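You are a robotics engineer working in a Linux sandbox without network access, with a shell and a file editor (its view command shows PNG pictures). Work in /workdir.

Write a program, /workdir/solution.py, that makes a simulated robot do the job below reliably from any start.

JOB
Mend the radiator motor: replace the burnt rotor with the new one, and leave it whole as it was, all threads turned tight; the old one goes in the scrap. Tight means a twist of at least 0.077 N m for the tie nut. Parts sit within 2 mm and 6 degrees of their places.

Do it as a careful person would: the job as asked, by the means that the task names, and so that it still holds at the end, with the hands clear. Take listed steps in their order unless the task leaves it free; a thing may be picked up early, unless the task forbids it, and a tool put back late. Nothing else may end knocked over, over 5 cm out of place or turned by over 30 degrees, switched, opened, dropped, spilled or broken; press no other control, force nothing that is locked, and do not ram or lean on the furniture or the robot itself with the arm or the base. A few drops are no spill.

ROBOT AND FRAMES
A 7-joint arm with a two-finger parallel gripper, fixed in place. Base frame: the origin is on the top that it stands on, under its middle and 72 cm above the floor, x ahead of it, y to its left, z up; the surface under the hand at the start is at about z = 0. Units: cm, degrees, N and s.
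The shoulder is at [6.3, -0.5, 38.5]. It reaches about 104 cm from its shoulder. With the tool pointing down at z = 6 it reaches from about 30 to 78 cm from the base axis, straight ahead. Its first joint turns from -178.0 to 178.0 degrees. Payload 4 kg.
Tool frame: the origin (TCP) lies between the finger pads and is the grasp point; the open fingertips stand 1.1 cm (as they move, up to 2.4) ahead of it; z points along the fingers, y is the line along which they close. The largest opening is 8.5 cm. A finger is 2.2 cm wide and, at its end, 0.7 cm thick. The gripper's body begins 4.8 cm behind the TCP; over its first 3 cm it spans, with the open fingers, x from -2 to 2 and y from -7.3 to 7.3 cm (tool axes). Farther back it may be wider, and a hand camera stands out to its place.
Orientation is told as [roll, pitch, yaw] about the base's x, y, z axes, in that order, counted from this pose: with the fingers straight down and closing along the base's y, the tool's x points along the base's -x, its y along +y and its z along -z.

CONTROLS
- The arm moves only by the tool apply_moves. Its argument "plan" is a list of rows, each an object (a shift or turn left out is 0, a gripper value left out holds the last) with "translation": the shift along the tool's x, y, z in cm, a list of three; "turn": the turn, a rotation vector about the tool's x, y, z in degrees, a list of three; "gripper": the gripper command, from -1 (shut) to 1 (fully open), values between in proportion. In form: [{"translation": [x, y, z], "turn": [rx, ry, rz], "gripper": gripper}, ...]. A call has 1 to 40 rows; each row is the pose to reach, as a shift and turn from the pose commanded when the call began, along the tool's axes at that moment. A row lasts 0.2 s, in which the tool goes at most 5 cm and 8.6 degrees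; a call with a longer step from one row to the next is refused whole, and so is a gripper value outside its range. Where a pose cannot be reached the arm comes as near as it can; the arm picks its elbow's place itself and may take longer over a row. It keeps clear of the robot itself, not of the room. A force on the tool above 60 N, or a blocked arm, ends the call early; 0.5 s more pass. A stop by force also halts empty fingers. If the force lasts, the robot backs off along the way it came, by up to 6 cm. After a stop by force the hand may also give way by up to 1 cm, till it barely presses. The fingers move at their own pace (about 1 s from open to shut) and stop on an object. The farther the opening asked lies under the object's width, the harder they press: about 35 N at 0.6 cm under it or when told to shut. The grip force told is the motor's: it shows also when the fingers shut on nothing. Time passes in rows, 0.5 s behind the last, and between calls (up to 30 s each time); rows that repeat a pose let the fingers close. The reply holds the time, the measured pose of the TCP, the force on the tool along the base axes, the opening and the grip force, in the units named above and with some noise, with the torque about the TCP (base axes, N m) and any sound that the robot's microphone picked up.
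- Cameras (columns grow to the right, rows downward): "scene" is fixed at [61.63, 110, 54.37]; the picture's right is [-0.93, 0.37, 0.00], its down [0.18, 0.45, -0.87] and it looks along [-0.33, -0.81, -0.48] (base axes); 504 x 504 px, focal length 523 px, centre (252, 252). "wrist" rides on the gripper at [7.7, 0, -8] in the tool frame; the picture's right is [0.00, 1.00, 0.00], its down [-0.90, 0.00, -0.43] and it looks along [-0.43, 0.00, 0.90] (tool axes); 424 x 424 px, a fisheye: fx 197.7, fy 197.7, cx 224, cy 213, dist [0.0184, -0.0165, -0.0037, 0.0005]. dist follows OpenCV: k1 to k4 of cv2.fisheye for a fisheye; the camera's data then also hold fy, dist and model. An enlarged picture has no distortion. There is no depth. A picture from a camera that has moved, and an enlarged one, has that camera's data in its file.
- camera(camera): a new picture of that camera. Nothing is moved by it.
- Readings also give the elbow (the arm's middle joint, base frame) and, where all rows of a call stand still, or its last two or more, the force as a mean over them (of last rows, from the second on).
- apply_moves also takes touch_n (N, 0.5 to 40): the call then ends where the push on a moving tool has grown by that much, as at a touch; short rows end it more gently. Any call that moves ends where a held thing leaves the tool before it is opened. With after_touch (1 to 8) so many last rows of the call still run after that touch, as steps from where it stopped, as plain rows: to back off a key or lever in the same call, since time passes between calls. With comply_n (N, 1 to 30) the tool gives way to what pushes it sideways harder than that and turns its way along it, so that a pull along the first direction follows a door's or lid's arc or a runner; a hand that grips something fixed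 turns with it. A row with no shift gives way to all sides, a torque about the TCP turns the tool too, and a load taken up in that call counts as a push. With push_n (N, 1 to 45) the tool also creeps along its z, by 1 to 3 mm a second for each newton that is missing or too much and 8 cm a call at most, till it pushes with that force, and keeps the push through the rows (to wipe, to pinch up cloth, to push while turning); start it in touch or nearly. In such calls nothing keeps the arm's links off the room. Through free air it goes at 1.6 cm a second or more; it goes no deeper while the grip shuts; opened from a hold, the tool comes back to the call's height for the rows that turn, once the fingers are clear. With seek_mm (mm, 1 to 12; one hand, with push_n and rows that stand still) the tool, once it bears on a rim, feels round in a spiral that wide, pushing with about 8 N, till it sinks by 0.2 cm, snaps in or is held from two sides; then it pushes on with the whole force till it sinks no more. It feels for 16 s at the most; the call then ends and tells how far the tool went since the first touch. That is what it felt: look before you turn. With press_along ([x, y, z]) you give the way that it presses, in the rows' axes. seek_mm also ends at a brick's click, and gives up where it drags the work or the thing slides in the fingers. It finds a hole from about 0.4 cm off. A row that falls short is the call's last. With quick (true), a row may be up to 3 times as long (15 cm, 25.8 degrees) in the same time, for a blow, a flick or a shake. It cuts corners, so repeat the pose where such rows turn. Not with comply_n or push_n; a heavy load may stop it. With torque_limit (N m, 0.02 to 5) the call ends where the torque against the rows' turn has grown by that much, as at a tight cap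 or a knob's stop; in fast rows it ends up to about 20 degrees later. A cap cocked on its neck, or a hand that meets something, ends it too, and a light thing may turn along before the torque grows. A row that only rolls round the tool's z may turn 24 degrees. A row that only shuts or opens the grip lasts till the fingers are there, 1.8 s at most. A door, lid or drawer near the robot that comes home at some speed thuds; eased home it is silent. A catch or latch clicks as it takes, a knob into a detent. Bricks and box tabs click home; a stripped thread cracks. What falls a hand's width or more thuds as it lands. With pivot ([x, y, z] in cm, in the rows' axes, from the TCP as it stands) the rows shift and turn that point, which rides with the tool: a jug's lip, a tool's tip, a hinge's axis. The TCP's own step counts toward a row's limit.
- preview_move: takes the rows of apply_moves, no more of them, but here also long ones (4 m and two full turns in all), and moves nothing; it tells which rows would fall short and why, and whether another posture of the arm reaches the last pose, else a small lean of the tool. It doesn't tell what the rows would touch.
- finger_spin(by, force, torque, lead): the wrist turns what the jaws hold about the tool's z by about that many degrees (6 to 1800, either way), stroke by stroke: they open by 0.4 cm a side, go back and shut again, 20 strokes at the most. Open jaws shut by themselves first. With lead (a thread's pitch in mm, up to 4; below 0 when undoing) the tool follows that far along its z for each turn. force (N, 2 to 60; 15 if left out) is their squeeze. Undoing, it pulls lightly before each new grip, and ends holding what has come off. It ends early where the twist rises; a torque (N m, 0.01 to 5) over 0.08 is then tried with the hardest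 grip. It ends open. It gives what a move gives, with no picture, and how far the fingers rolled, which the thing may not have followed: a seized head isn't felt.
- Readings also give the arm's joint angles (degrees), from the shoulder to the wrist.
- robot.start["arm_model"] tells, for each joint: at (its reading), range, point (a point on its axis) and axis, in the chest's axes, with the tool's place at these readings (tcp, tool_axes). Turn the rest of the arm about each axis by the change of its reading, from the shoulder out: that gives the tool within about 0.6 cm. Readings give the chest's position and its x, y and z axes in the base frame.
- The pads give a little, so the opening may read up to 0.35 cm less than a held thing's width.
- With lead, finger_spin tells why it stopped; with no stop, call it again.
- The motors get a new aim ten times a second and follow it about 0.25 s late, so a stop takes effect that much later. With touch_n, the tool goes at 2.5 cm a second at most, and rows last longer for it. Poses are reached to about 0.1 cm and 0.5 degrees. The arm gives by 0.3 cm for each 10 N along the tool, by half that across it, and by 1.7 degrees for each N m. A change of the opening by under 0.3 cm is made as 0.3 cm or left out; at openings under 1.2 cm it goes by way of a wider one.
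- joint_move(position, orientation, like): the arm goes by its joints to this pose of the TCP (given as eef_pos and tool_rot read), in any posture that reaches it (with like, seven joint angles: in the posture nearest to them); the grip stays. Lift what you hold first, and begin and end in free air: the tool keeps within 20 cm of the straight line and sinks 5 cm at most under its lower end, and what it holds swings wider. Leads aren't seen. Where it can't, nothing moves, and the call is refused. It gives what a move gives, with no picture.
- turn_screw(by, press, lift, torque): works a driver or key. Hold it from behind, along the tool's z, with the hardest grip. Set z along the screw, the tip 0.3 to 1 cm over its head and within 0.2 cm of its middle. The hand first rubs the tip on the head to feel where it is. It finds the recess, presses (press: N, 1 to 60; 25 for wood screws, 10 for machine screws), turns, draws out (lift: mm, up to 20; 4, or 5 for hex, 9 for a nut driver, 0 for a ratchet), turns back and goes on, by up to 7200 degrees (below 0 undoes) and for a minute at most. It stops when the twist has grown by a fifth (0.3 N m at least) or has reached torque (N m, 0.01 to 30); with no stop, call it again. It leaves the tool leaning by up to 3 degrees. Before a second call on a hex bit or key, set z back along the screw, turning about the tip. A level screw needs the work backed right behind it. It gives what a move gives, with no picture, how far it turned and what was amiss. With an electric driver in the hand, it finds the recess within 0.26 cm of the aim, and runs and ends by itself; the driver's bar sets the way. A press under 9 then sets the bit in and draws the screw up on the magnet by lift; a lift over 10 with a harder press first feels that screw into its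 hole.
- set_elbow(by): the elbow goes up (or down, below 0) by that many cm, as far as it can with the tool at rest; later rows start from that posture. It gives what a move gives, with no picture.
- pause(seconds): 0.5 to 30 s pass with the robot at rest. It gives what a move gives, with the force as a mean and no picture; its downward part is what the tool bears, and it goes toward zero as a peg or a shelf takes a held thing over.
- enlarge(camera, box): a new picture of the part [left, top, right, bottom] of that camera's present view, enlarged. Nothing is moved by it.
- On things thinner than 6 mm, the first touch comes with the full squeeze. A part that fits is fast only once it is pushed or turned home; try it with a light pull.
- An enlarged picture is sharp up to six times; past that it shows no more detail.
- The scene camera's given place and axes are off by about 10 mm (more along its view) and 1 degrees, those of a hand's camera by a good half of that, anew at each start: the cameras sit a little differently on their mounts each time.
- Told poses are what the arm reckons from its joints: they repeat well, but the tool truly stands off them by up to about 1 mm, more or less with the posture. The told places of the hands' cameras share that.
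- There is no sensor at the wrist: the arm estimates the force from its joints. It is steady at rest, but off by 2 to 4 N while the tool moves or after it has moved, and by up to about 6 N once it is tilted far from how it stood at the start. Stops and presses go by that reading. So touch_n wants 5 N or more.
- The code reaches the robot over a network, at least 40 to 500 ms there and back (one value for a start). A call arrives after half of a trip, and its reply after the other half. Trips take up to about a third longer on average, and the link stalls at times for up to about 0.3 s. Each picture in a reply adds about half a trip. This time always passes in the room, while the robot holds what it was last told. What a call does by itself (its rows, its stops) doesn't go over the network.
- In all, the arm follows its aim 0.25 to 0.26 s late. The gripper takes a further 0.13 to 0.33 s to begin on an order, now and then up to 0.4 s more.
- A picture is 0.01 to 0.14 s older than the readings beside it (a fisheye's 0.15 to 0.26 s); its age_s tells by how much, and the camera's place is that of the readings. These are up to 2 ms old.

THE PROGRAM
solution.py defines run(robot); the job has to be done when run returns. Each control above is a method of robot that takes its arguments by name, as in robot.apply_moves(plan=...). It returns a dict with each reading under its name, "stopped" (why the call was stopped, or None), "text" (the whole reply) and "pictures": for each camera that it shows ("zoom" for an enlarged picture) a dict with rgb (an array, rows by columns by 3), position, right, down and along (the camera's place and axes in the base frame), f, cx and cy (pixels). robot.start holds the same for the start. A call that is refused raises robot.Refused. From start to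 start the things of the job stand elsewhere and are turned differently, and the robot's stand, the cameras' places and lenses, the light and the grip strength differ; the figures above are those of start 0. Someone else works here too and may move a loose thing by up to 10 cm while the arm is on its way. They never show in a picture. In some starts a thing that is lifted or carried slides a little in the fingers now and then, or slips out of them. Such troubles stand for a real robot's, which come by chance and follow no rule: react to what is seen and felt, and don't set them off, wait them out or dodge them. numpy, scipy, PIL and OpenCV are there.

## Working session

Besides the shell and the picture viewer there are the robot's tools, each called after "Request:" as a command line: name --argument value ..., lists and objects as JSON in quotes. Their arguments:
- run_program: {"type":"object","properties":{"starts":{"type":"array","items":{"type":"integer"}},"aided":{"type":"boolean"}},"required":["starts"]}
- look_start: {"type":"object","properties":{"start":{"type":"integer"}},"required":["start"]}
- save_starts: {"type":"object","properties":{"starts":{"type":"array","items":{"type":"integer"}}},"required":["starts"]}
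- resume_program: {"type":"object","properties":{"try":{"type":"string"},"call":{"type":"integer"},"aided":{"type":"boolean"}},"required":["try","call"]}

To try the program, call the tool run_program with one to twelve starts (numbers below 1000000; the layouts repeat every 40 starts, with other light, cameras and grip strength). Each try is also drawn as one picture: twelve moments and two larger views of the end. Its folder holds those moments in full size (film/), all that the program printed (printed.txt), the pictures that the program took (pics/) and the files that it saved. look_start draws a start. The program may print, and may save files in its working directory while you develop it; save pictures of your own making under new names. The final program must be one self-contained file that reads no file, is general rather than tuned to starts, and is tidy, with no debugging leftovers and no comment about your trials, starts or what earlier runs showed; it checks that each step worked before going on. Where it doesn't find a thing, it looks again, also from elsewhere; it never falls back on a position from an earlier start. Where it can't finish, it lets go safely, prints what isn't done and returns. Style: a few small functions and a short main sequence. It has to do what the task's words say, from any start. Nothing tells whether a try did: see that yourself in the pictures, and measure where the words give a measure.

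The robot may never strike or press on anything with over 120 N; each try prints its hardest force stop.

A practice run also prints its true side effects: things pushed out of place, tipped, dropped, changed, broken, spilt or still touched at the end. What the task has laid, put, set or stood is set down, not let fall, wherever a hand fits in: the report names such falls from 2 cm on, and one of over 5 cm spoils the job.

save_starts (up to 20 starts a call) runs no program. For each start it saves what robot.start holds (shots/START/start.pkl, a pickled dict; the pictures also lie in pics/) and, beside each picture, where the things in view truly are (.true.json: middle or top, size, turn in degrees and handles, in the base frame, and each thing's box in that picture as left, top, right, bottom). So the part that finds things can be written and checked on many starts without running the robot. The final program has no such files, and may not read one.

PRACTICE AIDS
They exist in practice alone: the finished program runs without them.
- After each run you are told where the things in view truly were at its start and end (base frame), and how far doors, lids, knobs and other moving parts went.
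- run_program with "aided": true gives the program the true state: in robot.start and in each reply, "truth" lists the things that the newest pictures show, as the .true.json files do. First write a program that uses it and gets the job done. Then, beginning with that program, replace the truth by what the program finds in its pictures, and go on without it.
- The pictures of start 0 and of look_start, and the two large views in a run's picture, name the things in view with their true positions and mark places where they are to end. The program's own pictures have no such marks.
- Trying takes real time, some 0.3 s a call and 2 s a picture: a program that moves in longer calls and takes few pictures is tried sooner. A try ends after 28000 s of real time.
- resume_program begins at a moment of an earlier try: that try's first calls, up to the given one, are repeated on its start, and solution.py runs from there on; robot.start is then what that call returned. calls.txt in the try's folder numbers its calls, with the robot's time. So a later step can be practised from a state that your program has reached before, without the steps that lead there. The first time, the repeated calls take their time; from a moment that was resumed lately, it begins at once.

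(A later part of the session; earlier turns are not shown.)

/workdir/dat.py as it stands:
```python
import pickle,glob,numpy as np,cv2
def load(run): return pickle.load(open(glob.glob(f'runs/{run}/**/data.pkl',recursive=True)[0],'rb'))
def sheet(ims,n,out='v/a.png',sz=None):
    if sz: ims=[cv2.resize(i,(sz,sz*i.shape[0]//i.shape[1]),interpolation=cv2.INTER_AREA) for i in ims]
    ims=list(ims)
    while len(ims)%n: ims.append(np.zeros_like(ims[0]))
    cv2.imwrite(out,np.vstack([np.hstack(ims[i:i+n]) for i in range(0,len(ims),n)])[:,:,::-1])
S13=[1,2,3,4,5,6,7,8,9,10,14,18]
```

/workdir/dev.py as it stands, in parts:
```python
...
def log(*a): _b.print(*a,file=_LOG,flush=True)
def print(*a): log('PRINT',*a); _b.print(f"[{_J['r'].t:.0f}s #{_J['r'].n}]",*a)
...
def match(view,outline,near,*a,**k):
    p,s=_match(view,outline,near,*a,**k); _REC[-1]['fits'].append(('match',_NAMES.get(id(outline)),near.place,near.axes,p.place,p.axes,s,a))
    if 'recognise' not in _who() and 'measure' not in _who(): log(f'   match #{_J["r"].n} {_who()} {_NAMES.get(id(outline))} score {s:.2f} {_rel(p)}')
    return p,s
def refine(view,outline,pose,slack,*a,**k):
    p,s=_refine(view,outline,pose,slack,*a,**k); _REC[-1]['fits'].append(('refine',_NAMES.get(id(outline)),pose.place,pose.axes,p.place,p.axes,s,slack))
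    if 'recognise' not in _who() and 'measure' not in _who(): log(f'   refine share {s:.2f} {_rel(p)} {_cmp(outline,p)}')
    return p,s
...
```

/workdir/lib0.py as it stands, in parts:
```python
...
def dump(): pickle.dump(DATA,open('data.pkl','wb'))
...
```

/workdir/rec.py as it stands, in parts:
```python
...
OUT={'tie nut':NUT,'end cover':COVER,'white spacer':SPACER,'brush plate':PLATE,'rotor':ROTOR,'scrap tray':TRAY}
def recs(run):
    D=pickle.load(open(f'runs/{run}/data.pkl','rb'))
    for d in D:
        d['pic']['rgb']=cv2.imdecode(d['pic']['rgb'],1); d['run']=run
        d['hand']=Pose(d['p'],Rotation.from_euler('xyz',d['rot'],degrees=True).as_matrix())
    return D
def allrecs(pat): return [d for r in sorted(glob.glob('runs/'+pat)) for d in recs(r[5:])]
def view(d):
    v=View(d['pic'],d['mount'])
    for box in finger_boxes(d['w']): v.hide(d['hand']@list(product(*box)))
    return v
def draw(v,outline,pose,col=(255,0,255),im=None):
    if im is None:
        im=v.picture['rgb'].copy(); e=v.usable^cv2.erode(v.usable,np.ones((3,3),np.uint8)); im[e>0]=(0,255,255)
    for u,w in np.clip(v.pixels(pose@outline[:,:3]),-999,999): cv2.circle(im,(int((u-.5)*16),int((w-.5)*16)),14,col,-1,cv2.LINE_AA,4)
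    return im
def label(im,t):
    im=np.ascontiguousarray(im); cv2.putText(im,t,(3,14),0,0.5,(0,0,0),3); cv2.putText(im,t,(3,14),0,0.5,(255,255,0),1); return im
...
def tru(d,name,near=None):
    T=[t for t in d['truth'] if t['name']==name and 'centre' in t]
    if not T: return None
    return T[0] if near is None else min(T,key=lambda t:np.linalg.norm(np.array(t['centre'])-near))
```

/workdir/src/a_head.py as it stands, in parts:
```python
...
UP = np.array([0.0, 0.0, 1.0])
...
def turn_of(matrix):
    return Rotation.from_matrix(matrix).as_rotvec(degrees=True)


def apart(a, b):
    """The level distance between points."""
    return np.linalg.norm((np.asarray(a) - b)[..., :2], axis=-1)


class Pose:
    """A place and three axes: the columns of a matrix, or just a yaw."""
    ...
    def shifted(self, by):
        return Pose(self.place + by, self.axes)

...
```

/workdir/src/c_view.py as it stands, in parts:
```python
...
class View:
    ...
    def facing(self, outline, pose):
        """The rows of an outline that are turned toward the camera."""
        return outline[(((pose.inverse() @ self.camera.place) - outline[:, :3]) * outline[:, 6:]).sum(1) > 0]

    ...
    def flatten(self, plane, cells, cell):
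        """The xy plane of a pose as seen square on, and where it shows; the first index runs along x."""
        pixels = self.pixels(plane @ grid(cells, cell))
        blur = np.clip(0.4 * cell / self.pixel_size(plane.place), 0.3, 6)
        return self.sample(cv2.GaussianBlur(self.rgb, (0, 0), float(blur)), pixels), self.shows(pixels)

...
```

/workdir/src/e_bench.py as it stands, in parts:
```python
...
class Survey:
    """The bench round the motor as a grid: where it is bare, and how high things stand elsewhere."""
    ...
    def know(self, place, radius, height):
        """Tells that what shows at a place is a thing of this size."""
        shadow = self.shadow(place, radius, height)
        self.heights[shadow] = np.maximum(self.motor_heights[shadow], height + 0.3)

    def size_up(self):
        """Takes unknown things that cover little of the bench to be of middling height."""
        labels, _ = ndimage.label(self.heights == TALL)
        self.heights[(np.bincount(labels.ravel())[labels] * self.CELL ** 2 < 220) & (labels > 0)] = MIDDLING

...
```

```bash
cd /workdir && cat > t23.py <<'E'
from rec import *
import collections
L=[]
for d in allrecs('01[679]*')+allrecs('02*'):
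    if 'measure_in_hand' not in d['who'] or not d['fits'] or 'scrap' in d['who']: continue
    f=d['fits'][0]; name=f[1]
    if name not in OUT: continue
    near=Pose(f[2],f[3])
    t=tru(d,'new rotor' if name=='rotor' else name,near.place)
    if t is None: continue
    d['name']=name; d['near']=(near.place,near.axes); d['t']=t; d['truth']=None; d['hand']=None; L.append(d)
pickle.dump(L,open('held.pkl','wb'))
S=collections.defaultdict(list)
for d in L:
    h=Pose(d['p'],Rotation.from_euler('xyz',d['rot'],degrees=True).as_matrix()); near=Pose(*d['near']); t=d['t']
    c=(np.array(t['centre'])-near@(UP*t['size'][2]/2))@h.axes
    S[d['name']].append([*c,t['tilt']])
    if abs(c[2])>0.15 or t['tilt']>1: print(d['run'],d['n'],d['name'],c.round(2),t['tilt'],'hand tilt',round(h.tilt,1),'near tilt',round(near.tilt,1))
for k,v in S.items(): v=np.array(v); print(k,len(v),'mean',v.mean(0).round(2),'std',v.std(0).round(2))
E
python t23.py
```

```text
016_start0 227 rotor [ -1.13  23.96 -17.58] 0 hand tilt 0.1 near tilt 0.1
016_start11 133 end cover [ 0.05  0.03 -0.33] 0 hand tilt 0.2 near tilt 0.0
016_start11 213 rotor [ -8.36  17.95 -17.49] 0 hand tilt 0.2 near tilt 0.1
016_start11 218 rotor [ -8.42  17.98 -27.19] 0 hand tilt 0.1 near tilt 0.2
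016_start11 223 rotor [ -8.43  17.98 -27.21] 0 hand tilt 0.1 near tilt 0.2
016_start11 228 rotor [ -8.42  17.98 -27.21] 0 hand tilt 0.1 near tilt 0.2
016_start15 213 rotor [ -0.19  18.45 -17.43] 0 hand tilt 0.1 near tilt 0.1
016_start15 422 tie nut [ 0.09 -0.05 -0.01] 3 hand tilt 0.1 near tilt 0.1
016_start15 432 tie nut [ 0.11 -0.11  0.11] 4 hand tilt 3.5 near tilt 0.1
016_start2 213 rotor [ -2.9   23.53 -17.44] 0 hand tilt 0.1 near tilt 0.1
016_start2 218 rotor [ -2.98  23.42 -27.7 ] 0 hand tilt 0.1 near tilt 0.4
016_start2 223 rotor [ -2.98  23.45 -27.71] 0 hand tilt 0.1 near tilt 0.4
016_start2 228 rotor [ -2.99  23.45 -27.7 ] 0 hand tilt 0.1 near tilt 0.3
016_start21 215 rotor [  7.14  20.92 -17.54] 0 hand tilt 0.1 near tilt 0.0
016_start26 213 rotor [ -5.78  19.22 -17.5 ] 0 hand tilt 0.3 near tilt 0.4
016_start4 253 rotor [ 10.98   0.97 -17.48] 0 hand tilt 0.1 near tilt 0.1
016_start4 374 end cover [-0.03  0.01 -0.64] 0 hand tilt 0.3 near tilt 0.1
016_start4 386 end cover [ 0.12  0.09 -0.34] 0 hand tilt 4.2 near tilt 0.0
016_start4 398 end cover [ 0.06  0.15 -0.35] 0 hand tilt 4.9 near tilt 0.1
016_start7 213 rotor [ -1.02  18.3  -17.52] 0 hand tilt 0.1 near tilt 0.0
016_start7 420 tie nut [-0.06 -0.04  0.08] 6 hand tilt 0.2 near tilt 0.1
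016_start7 430 tie nut [-0.14  0.    0.05] 6 hand tilt 5.8 near tilt 0.2
016_start9 213 rotor [ -0.96  17.86 -17.46] 0 hand tilt 0.1 near tilt 0.0
017_start1 225 rotor [  0.06  24.86 -17.52] 0 hand tilt 0.1 near tilt 0.1
017_start10 203 rotor [ 10.85  22.96 -17.46] 0 hand tilt 0.1 near tilt 0.2
017_start14 193 rotor [ -1.77  20.48 -17.42] 0 hand tilt 0.0 near tilt 0.2
017_start16 196 rotor [  6.05  23.52 -17.38] 0 hand tilt 0.1 near tilt 0.2
017_start18 201 rotor [ -1.07  18.36 -17.5 ] 0 hand tilt 0.1 near tilt 0.0
017_start19 254 rotor [ -2.3   17.77 -17.46] 0 hand tilt 0.1 near tilt 0.0
017_start3 200 rotor [  0.94  21.63 -17.44] 0 hand tilt 0.1 near tilt 0.1
017_start5 224 rotor [  2.01  18.56 -17.48] 0 hand tilt 0.0 near tilt 0.1
017_start6 211 rotor [  8.5   17.1  -17.51] 0 hand tilt 0.1 near tilt 0.1
020_start0 250 rotor [-1.1  24.05 -5.86] 0 hand tilt 0.2 near tilt 0.0
020_start2 212 rotor [-2.85 23.47 -5.73] 0 hand tilt 0.1 near tilt 0.1
020_start2 225 rotor [ -2.73  23.6  -27.62] 0 hand tilt 0.2 near tilt 0.7
020_start2 241 rotor [ -2.9   23.45 -27.66] 0 hand tilt 0.0 near tilt 0.5
022_start1 218 rotor [-0.07 24.96 -5.8 ] 0 hand tilt 0.2 near tilt 0.0
022_start10 221 rotor [10.8  23.15 -5.76] 0 hand tilt 0.0 near tilt 0.0
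022_start14 219 rotor [-1.75 20.55 -5.81] 0 hand tilt 0.0 near tilt 0.0
022_start2 215 rotor [-2.78 23.51 -5.87] 0 hand tilt 0.1 near tilt 0.0
022_start2 236 rotor [ -2.75  23.56 -27.64] 0 hand tilt 0.3 near tilt 0.5
022_start2 256 rotor [ -2.88  23.49 -27.68] 0 hand tilt 0.2 near tilt 0.2
022_start2 276 rotor [ -2.16  23.55 -27.77] 0 hand tilt 0.1 near tilt 2.5
022_start2 296 rotor [ -2.07  23.51 -27.77] 0 hand tilt 0.2 near tilt 2.7
022_start27 221 rotor [-2.39 19.57 -5.79] 0 hand tilt 0.0 near tilt 0.1
022_start3 211 rotor [ 0.92 21.47 -5.83] 0 hand tilt 0.1 near tilt 0.0
022_start3 230 rotor [  0.94  21.44 -27.7 ] 0 hand tilt 0.0 near tilt 0.7
022_start39 215 rotor [ -7.64 -20.58  -5.73] 0 hand tilt 0.1 near tilt 0.1
022_start4 220 rotor [11.08  0.99 -5.77] 0 hand tilt 0.2 near tilt 0.1
022_start5 221 rotor [ 2.01 18.53 -5.82] 0 hand tilt 0.0 near tilt 0.0
022_start7 223 rotor [-0.77 18.3  -5.9 ] 0 hand tilt 0.1 near tilt 0.0
022_start8 222 rotor [-9.28 22.32 -5.77] 0 hand tilt 0.1 near tilt 0.1
022_start9 260 rotor [-1.03 17.96 -5.83] 0 hand tilt 0.0 near tilt 0.1
tie nut 130 mean [ 0.   -0.02  0.02  0.24] std [0.09 0.06 0.05 0.88]
end cover 43 mean [-0.01 -0.01 -0.07  0.49] std [0.08 0.06 0.12 0.5 ]
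white spacer 44 mean [ 0.01 -0.01  0.04  0.02] std [0.09 0.06 0.05 0.15]
brush plate 41 mean [ 0.01 -0.    0.03  0.17] std [0.09 0.06 0.05 0.38]
rotor 79 mean [-0.41 11.03 -9.53  0.25] std [ 3.92 11.22 10.49  0.43]
```

```bash
cd /workdir && cat > t24.py <<'E'
from rec import *
import collections,sys
from multiprocessing import Pool
L=[d for d in pickle.load(open('held.pkl','rb')) if d['name'] in('tie nut','white spacer')]
def one(d):
    d['hand']=Pose(d['p'],Rotation.from_euler('xyz',d['rot'],degrees=True).as_matrix())
    v=view(d); o=OUT[d['name']]; per=d['name']=='tie nut'; near0=Pose(*d['near']); out=[]
    for up in (0,0.45):
        near=near0.shifted(UP*up); fits=[]
        for slide in (0,0.2,0.4,0.6):
            pose=match(v,o,near.shifted(-UP*slide),0.7,4 if per else 0)[0]
            for _ in range(2): pose,share=refine(v,o,pose,(0,2.5,5*per))
            fits.append((share-0.2*slide-apart(pose@(UP*.5),near@(UP*.5)),share,pose))
        _,share,pose=max(fits,key=lambda f:f[0])
        h=d['hand']
        out+=[*((pose@(UP*.5)-near0@(UP*.5))@h.axes),*turn_of(h.axes.T@pose.axes@near0.axes.T@h.axes)[:2],share]
    return out+[d['t']['tilt']]
R=np.array(Pool(4).map(one,L))
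for n in('tie nut','white spacer'):
    m=np.array([d['name']==n for d in L]); print(n,m.sum(),'\n mean',R[m].mean(0).round(2),'\n std ',R[m].std(0).round(2),'\n max ',abs(R[m]).max(0).round(2))
for d,r in zip(L,R):
    if abs(r[2])>.1 or abs(r[:2]).max()>.15 or abs(r[3:5]).max()>2.5 or r[-1]>1: print(d['run'],d['n'],d['name'],r.round(2))
E
nproc; time python t24.py
```

```text
2
tie nut 130 
 mean [-0.01 -0.   -0.01  0.02 -0.15  0.71 -0.03 -0.    0.01  0.06 -0.01  0.71  0.24] 
 std  [0.05 0.06 0.04 0.24 1.06 0.03 0.05 0.06 0.07 0.24 1.06 0.04 0.88] 
 max  [0.14 0.14 0.2  0.86 6.98 0.79 0.18 0.14 0.15 0.77 5.63 0.78 6.  ]
white spacer 44 
 mean [ 0.01 -0.01 -0.03  0.02  1.37  0.64  0.02 -0.02 -0.04  0.05  1.18  0.62  0.02] 
 std  [0.05 0.07 0.07 0.41 1.04 0.07 0.08 0.07 0.1  0.53 1.1  0.06 0.15] 
 max  [0.14 0.15 0.2  1.21 2.97 0.78 0.18 0.15 0.15 1.95 2.9  0.75 1.  ]
016_start0 315 white spacer [-0.    0.08 -0.2  -0.04  0.25  0.63 -0.04  0.08 -0.15 -0.14  0.37  0.7   0.  ]
016_start15 106 tie nut [ 0.06  0.05 -0.2   0.29 -1.01  0.66  0.02  0.05 -0.15  0.24 -0.21  0.66  0.  ]
016_start15 305 white spacer [ 0.09  0.07 -0.2   0.45  1.78  0.58  0.04  0.08 -0.15  0.1   0.27  0.67  0.  ]
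016_start15 422 tie nut [-0.    0.02  0.01  0.53 -3.29  0.72 -0.04  0.02  0.06  0.48 -3.03  0.72  3.  ]
016_start15 432 tie nut [ 0.06 -0.02  0.02  0.42 -4.73  0.66  0.02 -0.02  0.06  0.18 -3.77  0.72  4.  ]
016_start2 160 white spacer [ 0.   -0.04 -0.   -1.21  2.54  0.59 -0.04 -0.04  0.05 -1.59  2.89  0.5   0.  ]
016_start21 61 tie nut [ 0.04 -0.04 -0.2  -0.15 -1.48  0.73 -0.01 -0.04 -0.15 -0.03 -0.96  0.69  0.  ]
016_start21 410 tie nut [ 0.05 -0.02 -0.2  -0.28 -1.67  0.72  0.01 -0.02 -0.15 -0.19 -1.37  0.71  0.  ]
016_start26 301 white spacer [ 0.13  0.03 -0.2   0.04  0.14  0.7   0.09  0.03 -0.15 -0.09  0.27  0.74  0.  ]
016_start37 106 tie nut [ 0.01  0.08 -0.2   0.14 -1.42  0.7  -0.03  0.08 -0.15  0.26 -0.95  0.66  0.  ]
016_start4 200 white spacer [-0.1  -0.12 -0.2   0.03  2.23  0.67 -0.14 -0.13 -0.15  0.05  2.59  0.65  0.  ]
016_start4 344 white spacer [-0.04 -0.04 -0.2   0.34  1.98  0.63 -0.08 -0.04 -0.15  0.29  2.4   0.68  0.  ]
016_start4 426 tie nut [-0.04 -0.02 -0.19 -0.41 -2.06  0.7  -0.08 -0.02 -0.14 -0.53 -1.78  0.7   0.  ]
016_start7 61 tie nut [ 0.01 -0.1  -0.2  -0.4  -1.14  0.76 -0.03 -0.1  -0.15 -0.44 -0.63  0.72  1.  ]
016_start7 420 tie nut [ 0.04 -0.02  0.02  0.29 -5.95  0.74 -0.   -0.02  0.07  0.33 -5.63  0.75  6.  ]
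016_start7 430 tie nut [ 0.04 -0.01  0.03  0.4  -6.98  0.69 -0.01 -0.01  0.07  0.41 -5.56  0.7   6.  ]
017_start1 174 white spacer [ 0.09  0.   -0.2   0.28  1.54  0.57  0.05  0.   -0.15  0.36  1.6   0.59  0.  ]
020_start0 356 white spacer [ 0.01  0.12 -0.    0.63  2.97  0.61  0.13  0.12 -0.15  0.29  1.95  0.59  0.  ]
022_start1 337 white spacer [ 0.05 -0.07 -0.    0.12  2.83  0.64  0.01 -0.07  0.05  0.46  2.71  0.56  0.  ]
022_start3 406 white spacer [-0.02  0.05 -0.    0.41  2.96  0.62  0.1   0.04 -0.15  0.32  2.06  0.61  0.  ]
022_start39 330 white spacer [-0.03 -0.06 -0.    0.7   2.67  0.65  0.09 -0.07 -0.15  0.47  1.79  0.68  0.  ]
022_start4 403 tie nut [-0.02 -0.04 -0.19  0.18 -1.8   0.68 -0.05 -0.04 -0.15 -0.06 -1.47  0.66  0.  ]
024_start1 329 white spacer [ 0.02 -0.13 -0.    0.44  2.51  0.58 -0.03 -0.13  0.05 -0.19 -0.14  0.61  0.  ]
024_start11 335 white spacer [ 0.01  0.01 -0.    0.41  2.56  0.6  -0.03  0.01  0.05  0.08  2.37  0.5   0.  ]
real	0m34.584s
user	1m7.396s
sys	0m0.282s
```

```bash
cd /workdir && cat > t25.py <<'E'
from rec import *
ims=[]
for run,ns in (('024_start27',(340,395,379)),('024_start18',(179,209,)),):
    D={d['n']:d for d in recs(run)}
    for n in ns:
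        d=D[n]; v=view(d); print(n,[(f[0][0],round(f[6],2)) for f in d['fits']])
        fs=[f for f in d['fits'] if f[0]=='refine']
        for f in (fs[0],max(fs[1:],key=lambda f:f[6])):
            ims.append(label(draw(v,v.facing(OUT[f[1]],Pose(f[4],f[5])),Pose(f[4],f[5])),f'{n} {f[6]:.2f}'))
D=recs('024_start27')
for d in D:
    fs=[f for f in d['fits'] if f[0]=='refine']
    if 398<d['n']<430 and fs and max(f[6] for f in fs)>0.75 and len(ims)<12:
        v=view(d); f=max(fs,key=lambda f:f[6]); ims.append(label(draw(v,v.facing(OUT[f[1]],Pose(f[4],f[5])),Pose(f[4],f[5])),f"{d['n']} {f[6]:.2f}"))
sheet(ims,4) if 0 else None
import inspect,dat; print(inspect.getsource(dat.sheet))
sheet(ims)
E
python t25.py
```

```text
340 [('m', 0.67), ('r', 0.73), ('m', 0.54), ('r', 0.47), ('m', 0.89), ('r', 0.6)]
395 [('m', 0.02), ('r', 0.12), ('m', 0.03), ('r', 0.11), ('m', 0.05), ('r', 0.2)]
379 [('m', 0.74), ('r', 0.79), ('m', 0.54), ('r', 0.53), ('m', 0.61), ('r', 0.41)]
179 [('m', 0.01), ('r', 0.01), ('m', 0.02), ('r', 0.0), ('m', 0.07), ('r', 0.05)]
209 [('m', 0.17), ('r', 0.34), ('m', 0.55), ('r', 0.75), ('m', 0.57), ('r', 0.48)]
def sheet(ims,n,out='v/a.png',sz=None):
    if sz: ims=[cv2.resize(i,(sz,sz*i.shape[0]//i.shape[1]),interpolation=cv2.INTER_AREA) for i in ims]
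    ims=list(ims)
    while len(ims)%n: ims.append(np.zeros_like(ims[0]))
    cv2.imwrite(out,np.vstack([np.hstack(ims[i:i+n]) for i in range(0,len(ims),n)])[:,:,::-1])
Traceback (most recent call last):
  File "/workdir/t25.py", line 17, in <module>
    sheet(ims)
    ~~~~~^^^^^
TypeError: sheet() missing 1 required positional argument: 'n'
```

View /workdir/v/a.png

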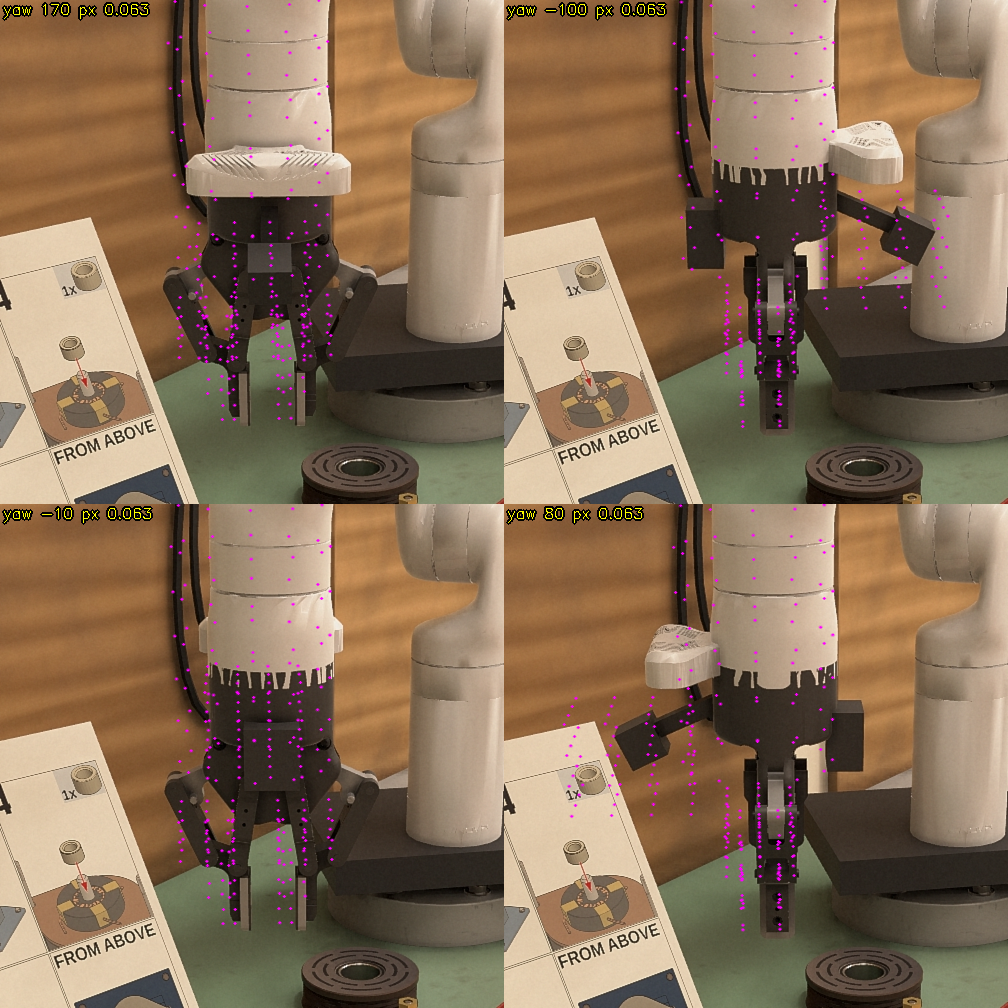

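```bash
cd /workdir && sed -i 's/^sheet(ims)$/sheet(ims,4,sz=250)/; /inspect/d' t25.py && python t25.py >/dev/null
```

```text
(no output)
```

View /workdir/v/a.png

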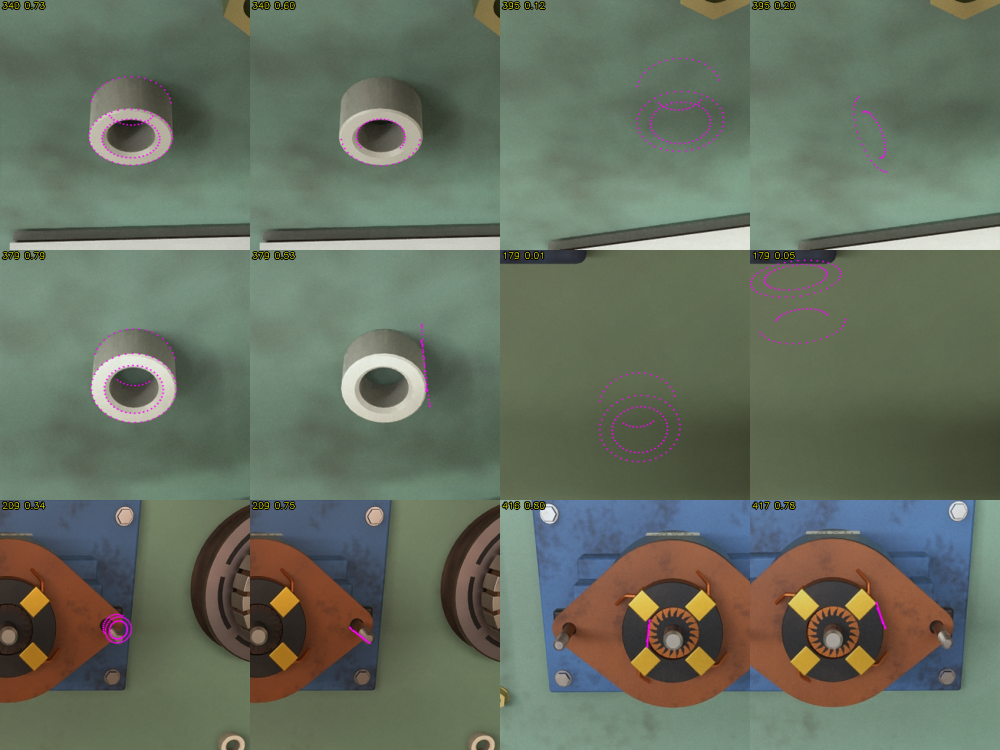

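```bash
cd /workdir && grep -n "===== park spacer" -A22 runs/024_start27/log.txt | grep "lower\|RECOG" | cut -c1-130; grep "^mount" runs/024_start27/log.txt runs/024_start18/log.txt; cat > t26.py <<'E'
from rec import *
import sys,re
def motor_of(run):
    l=[l for l in open(f'runs/{run}/log.txt') if l.startswith('mount')][0]; x=[float(v) for v in re.findall(r'-?\d+\.\d+',l)]
    return Pose(x[6:9],x[9])
def survey_of(run,n):
    d=[d for d in recs(run) if d['n']==n][0]; m=motor_of(run); v=view(d); s=Survey(v,m)
    for t in d['truth']:
        if t['name'] in('tie nut','end cover','white spacer','brush plate','new rotor') and 'centre' in t and apart(t['centre'],m.place)>7:
            s.know(np.array(t['centre']),max(t['size'][:2])/2+1,t['size'][2])
    s.size_up(); return s,v,d
def pic(s,v):
    im=v.flatten(s.motor,s.CELLS,s.CELL)[0].clip(0,255).astype(np.uint8)
    h=cv2.applyColorMap((np.sqrt(s.heights/30)*255).astype(np.uint8),cv2.COLORMAP_TURBO)[:,:,::-1]
    return [np.ascontiguousarray(np.rot90(cv2.resize(a,None,fx=2,fy=2,interpolation=cv2.INTER_NEAREST)))[40:420,10:510] for a in(im,h)]
if __name__=='__main__':
    ims=[]
    for a in sys.argv[1:]:
        run,n=a.split(':'); ims+=pic(*survey_of(run,int(n))[:2])
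    sheet(ims,2)
E
python t26.py 024_start27:318 024_start18:183
```

```text
175-   RECOG spacer fit 0.87 m[0.01 -0.00 10.82] y0.0 t0.0 white spacer err[-0.00 0.05 0.02] dyaw0.1 ttilt0
185-#175 639s apply_ move<lower<set_aside m[20.02 8.02 3.51] y90.0 t0.1 F[-0 -1 2] w1.82 q[2 -71] 
186-#176 641s apply_ move<lower<set_aside m[20.12 7.98 2.72] y90.0 t0.1 F[-0 -1 6] w1.82 q[2 -71] 
runs/024_start27/log.txt:mount [0.37 -0.42 0.33 0.23 -0.04 0.34] motor [32.95 38.99 0.00] 90.11
runs/024_start18/log.txt:mount [-0.76 0.58 0.63 0.22 0.53 0.17] motor [23.03 54.06 0.00] 90.02
```

View /workdir/v/a.png

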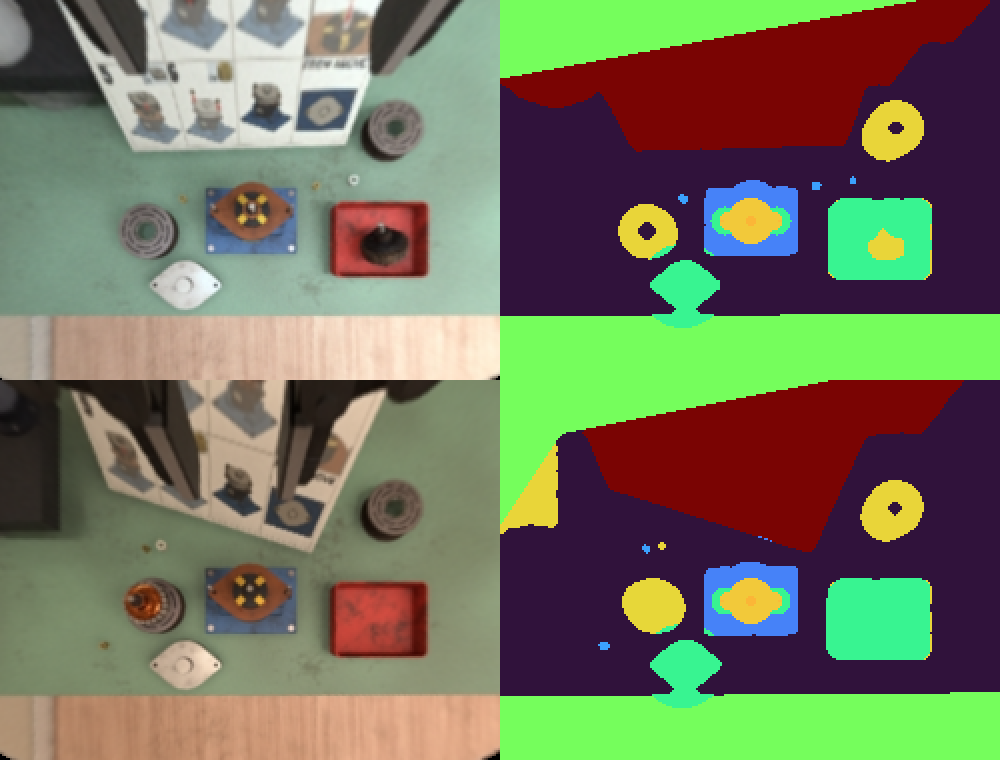

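```bash
cd /workdir && python - <<'E'
import json,glob,numpy as np,collections
S=collections.defaultdict(list)
for f in sorted(glob.glob('shots/*/**/*scene*.true.json',recursive=True)):
    T=json.load(open(f)); T=T if isinstance(T,list) else T.get('things',T)
    for t in T:
        if 'size' in t and 'centre' in t: S[t['name']].append([*t['size'],t['centre'][2],t.get('tilt',0)])
for k,v in S.items(): v=np.array(v,float); print(k,len(v),v.min(0).round(1),v.max(0).round(1))
E
python - <<'E'
import cv2,glob
ims=[cv2.imread(glob.glob(f'/workdir/shots/{s}/**/*scene.png',recursive=True)[0]) for s in(9,18)]
import numpy as np; cv2.imwrite('/workdir/v/a.png',np.hstack(ims))
E
```

```text
new rotor 40 [ 7.6  7.6 11.   5.5  0. ] [ 7.6  7.6 11.   5.5  0. ]
brush plate 40 [13.3  9.2  1.6 10.1  0. ] [13.3  9.2  1.6 10.1  0. ]
end cover 40 [13.3  9.2  4.2 11.7  0. ] [13.3  9.2  4.2 11.7  0. ]
tie nut 80 [ 1.2  1.4  1.  12.8  0. ] [ 1.2  1.4  1.  12.8  0. ]
old pulley 35 [10.4 10.4  3.3  1.7  0. ] [10.4 10.4  3.3  1.7  0. ]
leaflet 24 [42.  19.3 26.5 13.3  0. ] [42.  19.3 26.5 13.3  0. ]
scrap tray 10 [17. 14.  4.  2.  0.] [17. 14.  4.  2.  0.]
```

View /workdir/v/a.png

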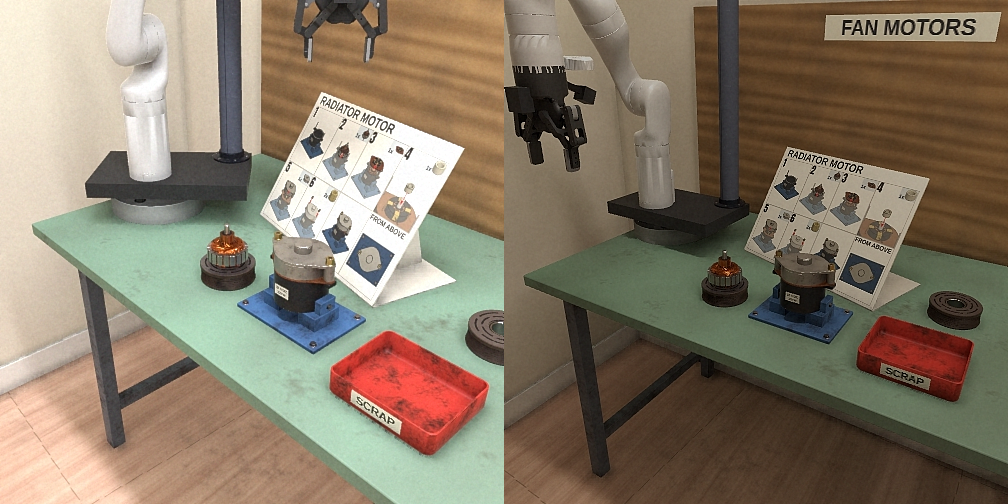

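```bash
cd /workdir && cat > t27.py <<'E'
import pickle,glob,numpy as np,collections
C=collections.Counter()
for r in sorted(glob.glob('runs/01[3679]*')+glob.glob('runs/02[024]*')):
    try: D=pickle.load(open(r+'/data.pkl','rb'))
    except Exception: continue
    last={}; out=[]
    for d in D:
        by=collections.defaultdict(list)
        for t in d['truth'] or []:
            if 'centre' in t: by[t['name']].append(np.array(t['centre']))
        for k,v in by.items():
            if len(v)>1 and k!='tie nut' and k!='old pulley': continue
            for c in v:
                if c[2]>7 and k!='leaflet': continue
                seen=last.setdefault(k,[])
                ds=[np.linalg.norm(c-s) for s in seen]
                if seen and min(ds)>1.5 and (k not in('tie nut','old pulley') or len(seen)>=2): out.append(f"{k}#{d['n']}:{min(ds):.0f}"); C[k]+=1
                if not seen or min(ds)>1.5: seen.append(c)
    if out: print(r[5:],' '.join(out))
print(C)
E
python t27.py
```

```text
016_start0 tie nut#106:7 tie nut#116:5 white spacer#184:5 brush plate#211:5
016_start11 tie nut#106:7 tie nut#116:5 end cover#143:5 white spacer#170:5 brush plate#197:5
016_start12 tie nut#106:6 tie nut#116:5 white spacer#166:5
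016_start15 tie nut#106:7 tie nut#116:5 white spacer#170:5 brush plate#197:5
016_start2 tie nut#106:7 tie nut#116:5 end cover#143:5 white spacer#170:5 brush plate#197:5
016_start21 tie nut#108:7 tie nut#118:5 white spacer#172:5 brush plate#199:5
016_start26 tie nut#106:7 tie nut#116:5 white spacer#170:5 brush plate#197:5
016_start37 tie nut#106:28 tie nut#116:5
016_start4 tie nut#106:24 tie nut#116:5 white spacer#170:8 white spacer#200:25 white spacer#210:5 brush plate#237:5
016_start7 tie nut#106:6 tie nut#116:5 white spacer#170:5 brush plate#197:5
016_start9 tie nut#106:47 tie nut#116:5 white spacer#170:5 brush plate#197:5
017_start1 white spacer#184:5
017_start18 white spacer#179:4
017_start19 end cover#162:5 brush plate#238:5
017_start3 new rotor#233:25 leaflet#233:3
017_start5 white spacer#189:5 new rotor#259:20 brush plate#259:3
017_start6 white spacer#170:5 new rotor#235:35 leaflet#235:2
017_start8 leaflet#264:3
022_start3 brush plate#317:3
024_start1 tie nut#394:24 burnt rotor#489:5 tie nut#500:8 tie nut#608:11
024_start14 tie nut#440:7 tie nut#490:4
024_start17 tie nut#502:3
024_start2 white spacer#362:3 white spacer#424:3
024_start27 white spacer#340:5 white spacer#391:2
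024_start9 tie nut#433:4 tie nut#717:29 tie nut#781:10 burnt rotor#849:5 tie nut#860:2 burnt rotor#860:3 scrap tray#936:2
Counter({'tie nut': 32, 'white spacer': 20, 'brush plate': 12, 'end cover': 3, 'new rotor': 3, 'leaflet': 3, 'burnt rotor': 3, 'scrap tray': 1})
```

```bash
cd /workdir && for s in 2 11 12 14 15 17; do awk '/===== screw_on/,/===== clear/' runs/024_start$s/log.txt | grep "HELD\|lower<insert\|finger" | sed -e 's/apply_ move<//' -e 's/twist<screw_on//' -e 's/the twist at the wrist rose to the torque as.*fingers rolled/TWIST rolled/' | cut -c1-150; done | head -54
```

```text
   HELD first tie nut [0.21 0.01 -2.83] moved [0.22 -0.01 -0.22] turned [-0.1 -1.5 -0.3] share 0.74 tie nut err[0.04 0.23 -0.17] dyaw0.0 ttilt0
#501 1137s lower<insert m[5.68 -0.14 15.93] y90.2 t1.3 F[1 0 -1] w1.22 q[-10 59] stopped in row 9: TOUCH
#502 1202s finger  m[5.75 -0.07 15.40] y169.6 t0.9 F[1 -1 1] w1.95 q[58 -167]  fingers rolled: 1000.0 strokes: 6
#511 1290s finger  m[5.73 -0.09 15.12] y169.5 t0.3 F[1 1 -1] w1.92 q[59 -167]  fingers rolled: 1020.0 strokes: 6
#520 1344s finger  m[5.72 -0.09 14.98] y-7.3 t0.4 F[2 3 -0] w1.92 q[23 -10] TWIST rolled: 339.0 strokes: 4
#529 1371s finger  m[5.66 0.02 15.03] y109.4 t0.0 F[3 2 -0] w1.92 q[-1 84] TWIST rolled: 2.0 strokes: 2
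   HELD second tie nut [0.01 0.02 -2.66] moved [0.02 -0.01 -0.01] turned [-0.4 0.1 -0.2] share 0.73 tie nut err[0.03 0.01 -0.02] dyaw-0.3 ttilt0
#555 1410s lower<insert m[-5.68 -0.01 15.63] y90.3 t0.5 F[1 2 2] w1.22 q[-9 64] stopped in row 9: TOUCH
#556 1474s finger  m[-5.62 -0.11 15.30] y-179.6 t1.0 F[1 1 -2] w1.92 q[52 -166]  fingers rolled: 990.0 strokes: 6
#565 1561s finger  m[-5.67 -0.09 15.14] y-179.9 t0.7 F[2 2 -0] w1.92 q[51 -165]  fingers rolled: 960.0 strokes: 6
#574 1601s finger  m[-5.69 -0.10 15.04] y-114.4 t0.1 F[0 4 -0] w1.92 q[41 -106] TWIST rolled: 202.0 strokes: 3
#583 1631s finger  m[-5.67 -0.05 14.98] y60.3 t0.1 F[0 4 -1] w1.95 q[-1 40] TWIST rolled: 2.0 strokes: 2
   HELD first tie nut [-0.06 -0.06 -2.66] moved [-0.08 -0.11 0.02] turned [-0.2 -0.1 -0.1] share 0.73 tie nut err[0.08 -0.07 0.01] dyaw-0.3 ttilt0
#394 1013s lower<insert m[5.63 0.03 15.64] y90.0 t0.1 F[2 -1 1] w1.21 q[-9 57] stopped in row 9: TOUCH
#395 1077s finger  m[5.64 0.10 15.47] y169.7 t0.7 F[0 0 -1] w1.92 q[59 -168]  fingers rolled: 1000.0 strokes: 6
#404 1165s finger  m[5.66 0.09 15.19] y169.6 t0.7 F[1 1 0] w1.92 q[59 -167]  fingers rolled: 1020.0 strokes: 6
#413 1206s finger  m[5.65 0.09 15.07] y-0.5 t0.2 F[-0 -1 -1] w1.92 q[26 -1] TWIST rolled: 168.0 strokes: 3
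#422 1233s finger  m[5.68 -0.03 15.00] y115.4 t0.1 F[1 0 -2] w1.92 q[-2 89] TWIST rolled: 2.0 strokes: 2
   HELD second tie nut [-0.08 -0.06 -2.75] moved [-0.02 -0.07 -0.05] turned [-0.6 -0.0 -0.4] share 0.72 tie nut err[0.03 -0.07 -0.02] dyaw-0.7 ttilt1
#447 1271s lower<insert m[-5.75 0.03 15.71] y90.4 t0.5 F[1 -1 3] w1.21 q[-8 64] stopped in row 9: TOUCH
#448 1336s finger  m[-5.70 0.04 15.50] y-179.1 t0.8 F[1 -1 -1] w1.92 q[51 -166]  fingers rolled: 990.0 strokes: 6
#457 1423s finger  m[-5.81 0.09 15.18] y-178.7 t0.5 F[1 -1 -1] w1.92 q[51 -164]  fingers rolled: 960.0 strokes: 6
#466 1462s finger  m[-5.79 0.05 15.02] y-109.2 t0.2 F[0 -3 1] w1.92 q[40 -102] TWIST rolled: 202.0 strokes: 3
#475 1492s finger  m[-5.81 -0.03 15.00] y64.9 t0.2 F[0 1 -0] w1.92 q[-2 44] TWIST rolled: 2.0 strokes: 2
   HELD first tie nut [0.13 -0.07 -2.84] moved [0.11 -0.11 -0.11] turned [-0.6 -1.1 -0.0] share 0.75 tie nut err[-0.01 0.22 -0.12] dyaw-0.1 ttilt0
#396 1041s lower<insert m[5.68 0.02 15.67] y89.8 t1.1 F[-1 0 2] w1.22 q[-10 51] stopped in row 9: TOUCH
#397 1106s finger  m[5.70 -0.04 15.46] y179.7 t0.8 F[-1 -0 2] w1.92 q[51 -168]  fingers rolled: 990.0 strokes: 6
#406 1193s finger  m[5.67 -0.08 15.23] y179.9 t0.6 F[1 -2 -0] w1.92 q[51 -168]  fingers rolled: 960.0 strokes: 6
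#415 1232s finger  m[5.64 -0.05 15.02] y-121.1 t0.2 F[0 1 0] w1.92 q[45 -113] TWIST rolled: 202.0 strokes: 3
#427 1269s finger  m[5.66 -0.04 14.99] y116.1 t0.1 F[-1 -0 0] w1.92 q[-2 84] TWIST rolled: 2.0 strokes: 2
   HELD second tie nut [0.11 -0.04 -2.80] moved [0.13 -0.04 -0.13] turned [-0.1 -1.1 0.0] share 0.70 tie nut err[-0.04 0.29 -0.12] dyaw-0.2 ttilt0
#453 1309s lower<insert m[-5.76 -0.10 15.97] y89.8 t0.8 F[-1 -0 2] w1.22 q[-1 66] stopped in row 7: TOUCH
#454 1311s lower<insert m[-5.78 -0.12 15.97] y89.8 t0.8 F[1 -2 1] w1.22 q[-1 66] stopped in row 5: TOUCH
#455 1313s lower<insert m[-5.82 -0.12 15.96] y89.8 t0.9 F[-1 -3 9] w1.22 q[-1 66] 
#457 1386s finger  m[-5.75 -0.09 15.29] y-170.8 t1.0 F[-1 -2 1] w1.92 q[45 -165]  fingers rolled: 980.0 strokes: 6
#466 1474s finger  m[-5.79 -0.08 15.18] y-170.9 t0.4 F[-0 -1 1] w1.92 q[45 -165]  fingers rolled: 960.0 strokes: 6
#475 1514s finger  m[-5.74 -0.06 15.06] y-109.2 t0.4 F[-1 -3 1] w1.92 q[41 -105] TWIST rolled: 202.0 strokes: 3
#484 1545s finger  m[-5.73 -0.03 15.02] y62.7 t0.3 F[-1 0 0] w1.92 q[2 40] TWIST rolled: 2.0 strokes: 2
   HELD first tie nut [0.02 0.09 -2.74] moved [0.01 0.07 -0.04] turned [0.1 -0.1 -0.3] share 0.71 tie nut err[-0.17 0.03 0.03] dyaw-0.5 ttilt0
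#387 918s lower<insert m[5.81 -0.06 15.73] y90.3 t0.1 F[-1 -2 5] w1.2 q[-2 -62] 
#388 980s finger  m[5.92 -0.03 15.39] y-39.6 t0.1 F[1 -2 -1] w1.92 q[35 -168]  fingers rolled: 850.0 strokes: 6
#397 1058s finger  m[5.78 0.00 15.02] y-40.1 t0.2 F[0 -2 -0] w1.92 q[35 -167]  fingers rolled: 840.0 strokes: 6
#406 1125s finger  m[5.81 -0.02 14.82] y117.9 t0.3 F[0 -1 -1] w1.92 q[-6 -37] TWIST rolled: 493.0 strokes: 6
#418 1152s finger  m[5.79 0.05 15.01] y114.8 t0.1 F[-0 -3 1] w1.92 q[0 -37] TWIST rolled: 2.0 strokes: 2
PRINT screw_on: the fingers did not close on the second tie nut
   HELD second tie nut [-0.05 0.11 -2.68] moved [-0.03 0.12 -0.01] turned [-0.2 0.1 -0.4] share 0.72 tie nut err[-0.11 0.04 -0.00] dyaw-0.2 ttilt0
#508 1272s lower<insert m[-5.60 -0.01 15.65] y90.3 t0.3 F[0 -2 -0] w1.2 q[3 -51] stopped in row 9: TOUCH
#509 1334s finger  m[-5.57 -0.06 15.36] y-59.9 t0.3 F[-1 -4 -1] w1.92 q[43 -168]  fingers rolled: 870.0 strokes: 6
#518 1411s finger  m[-5.58 -0.02 15.03] y-60.6 t0.0 F[0 -3 -1] w1.92 q[43 -169]  fingers rolled: 840.0 strokes: 6
#530 1474s finger  m[-5.60 0.01 15.07] y70.0 t0.1 F[0 -2 -1] w1.92 q[11 -65] TWIST rolled: 450.0 strokes: 5
#542 1502s finger  m[-5.64 -0.09 15.04] y64.9 t0.0 F[2 -2 -1] w1.92 q[2 -77] TWIST rolled: 2.0 strokes: 2
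   HELD first tie nut [-0.00 0.05 -2.67] moved [0.01 0.04 -0.02] turned [0.2 -0.0 0.2] share 0.72 tie nut err[-0.09 -0.16 -0.03] dyaw-0.2 ttilt0
#386 966s lower<insert m[5.78 -0.01 15.66] y89.9 t0.3 F[-1 2 2] w1.19 q[-1 -62] stopped in row 9: TOUCH
#387 1028s finger  m[5.81 0.06 15.42] y-40.3 t0.4 F[-1 2 1] w1.93 q[34 -168]  fingers rolled: 850.0 strokes: 6
```

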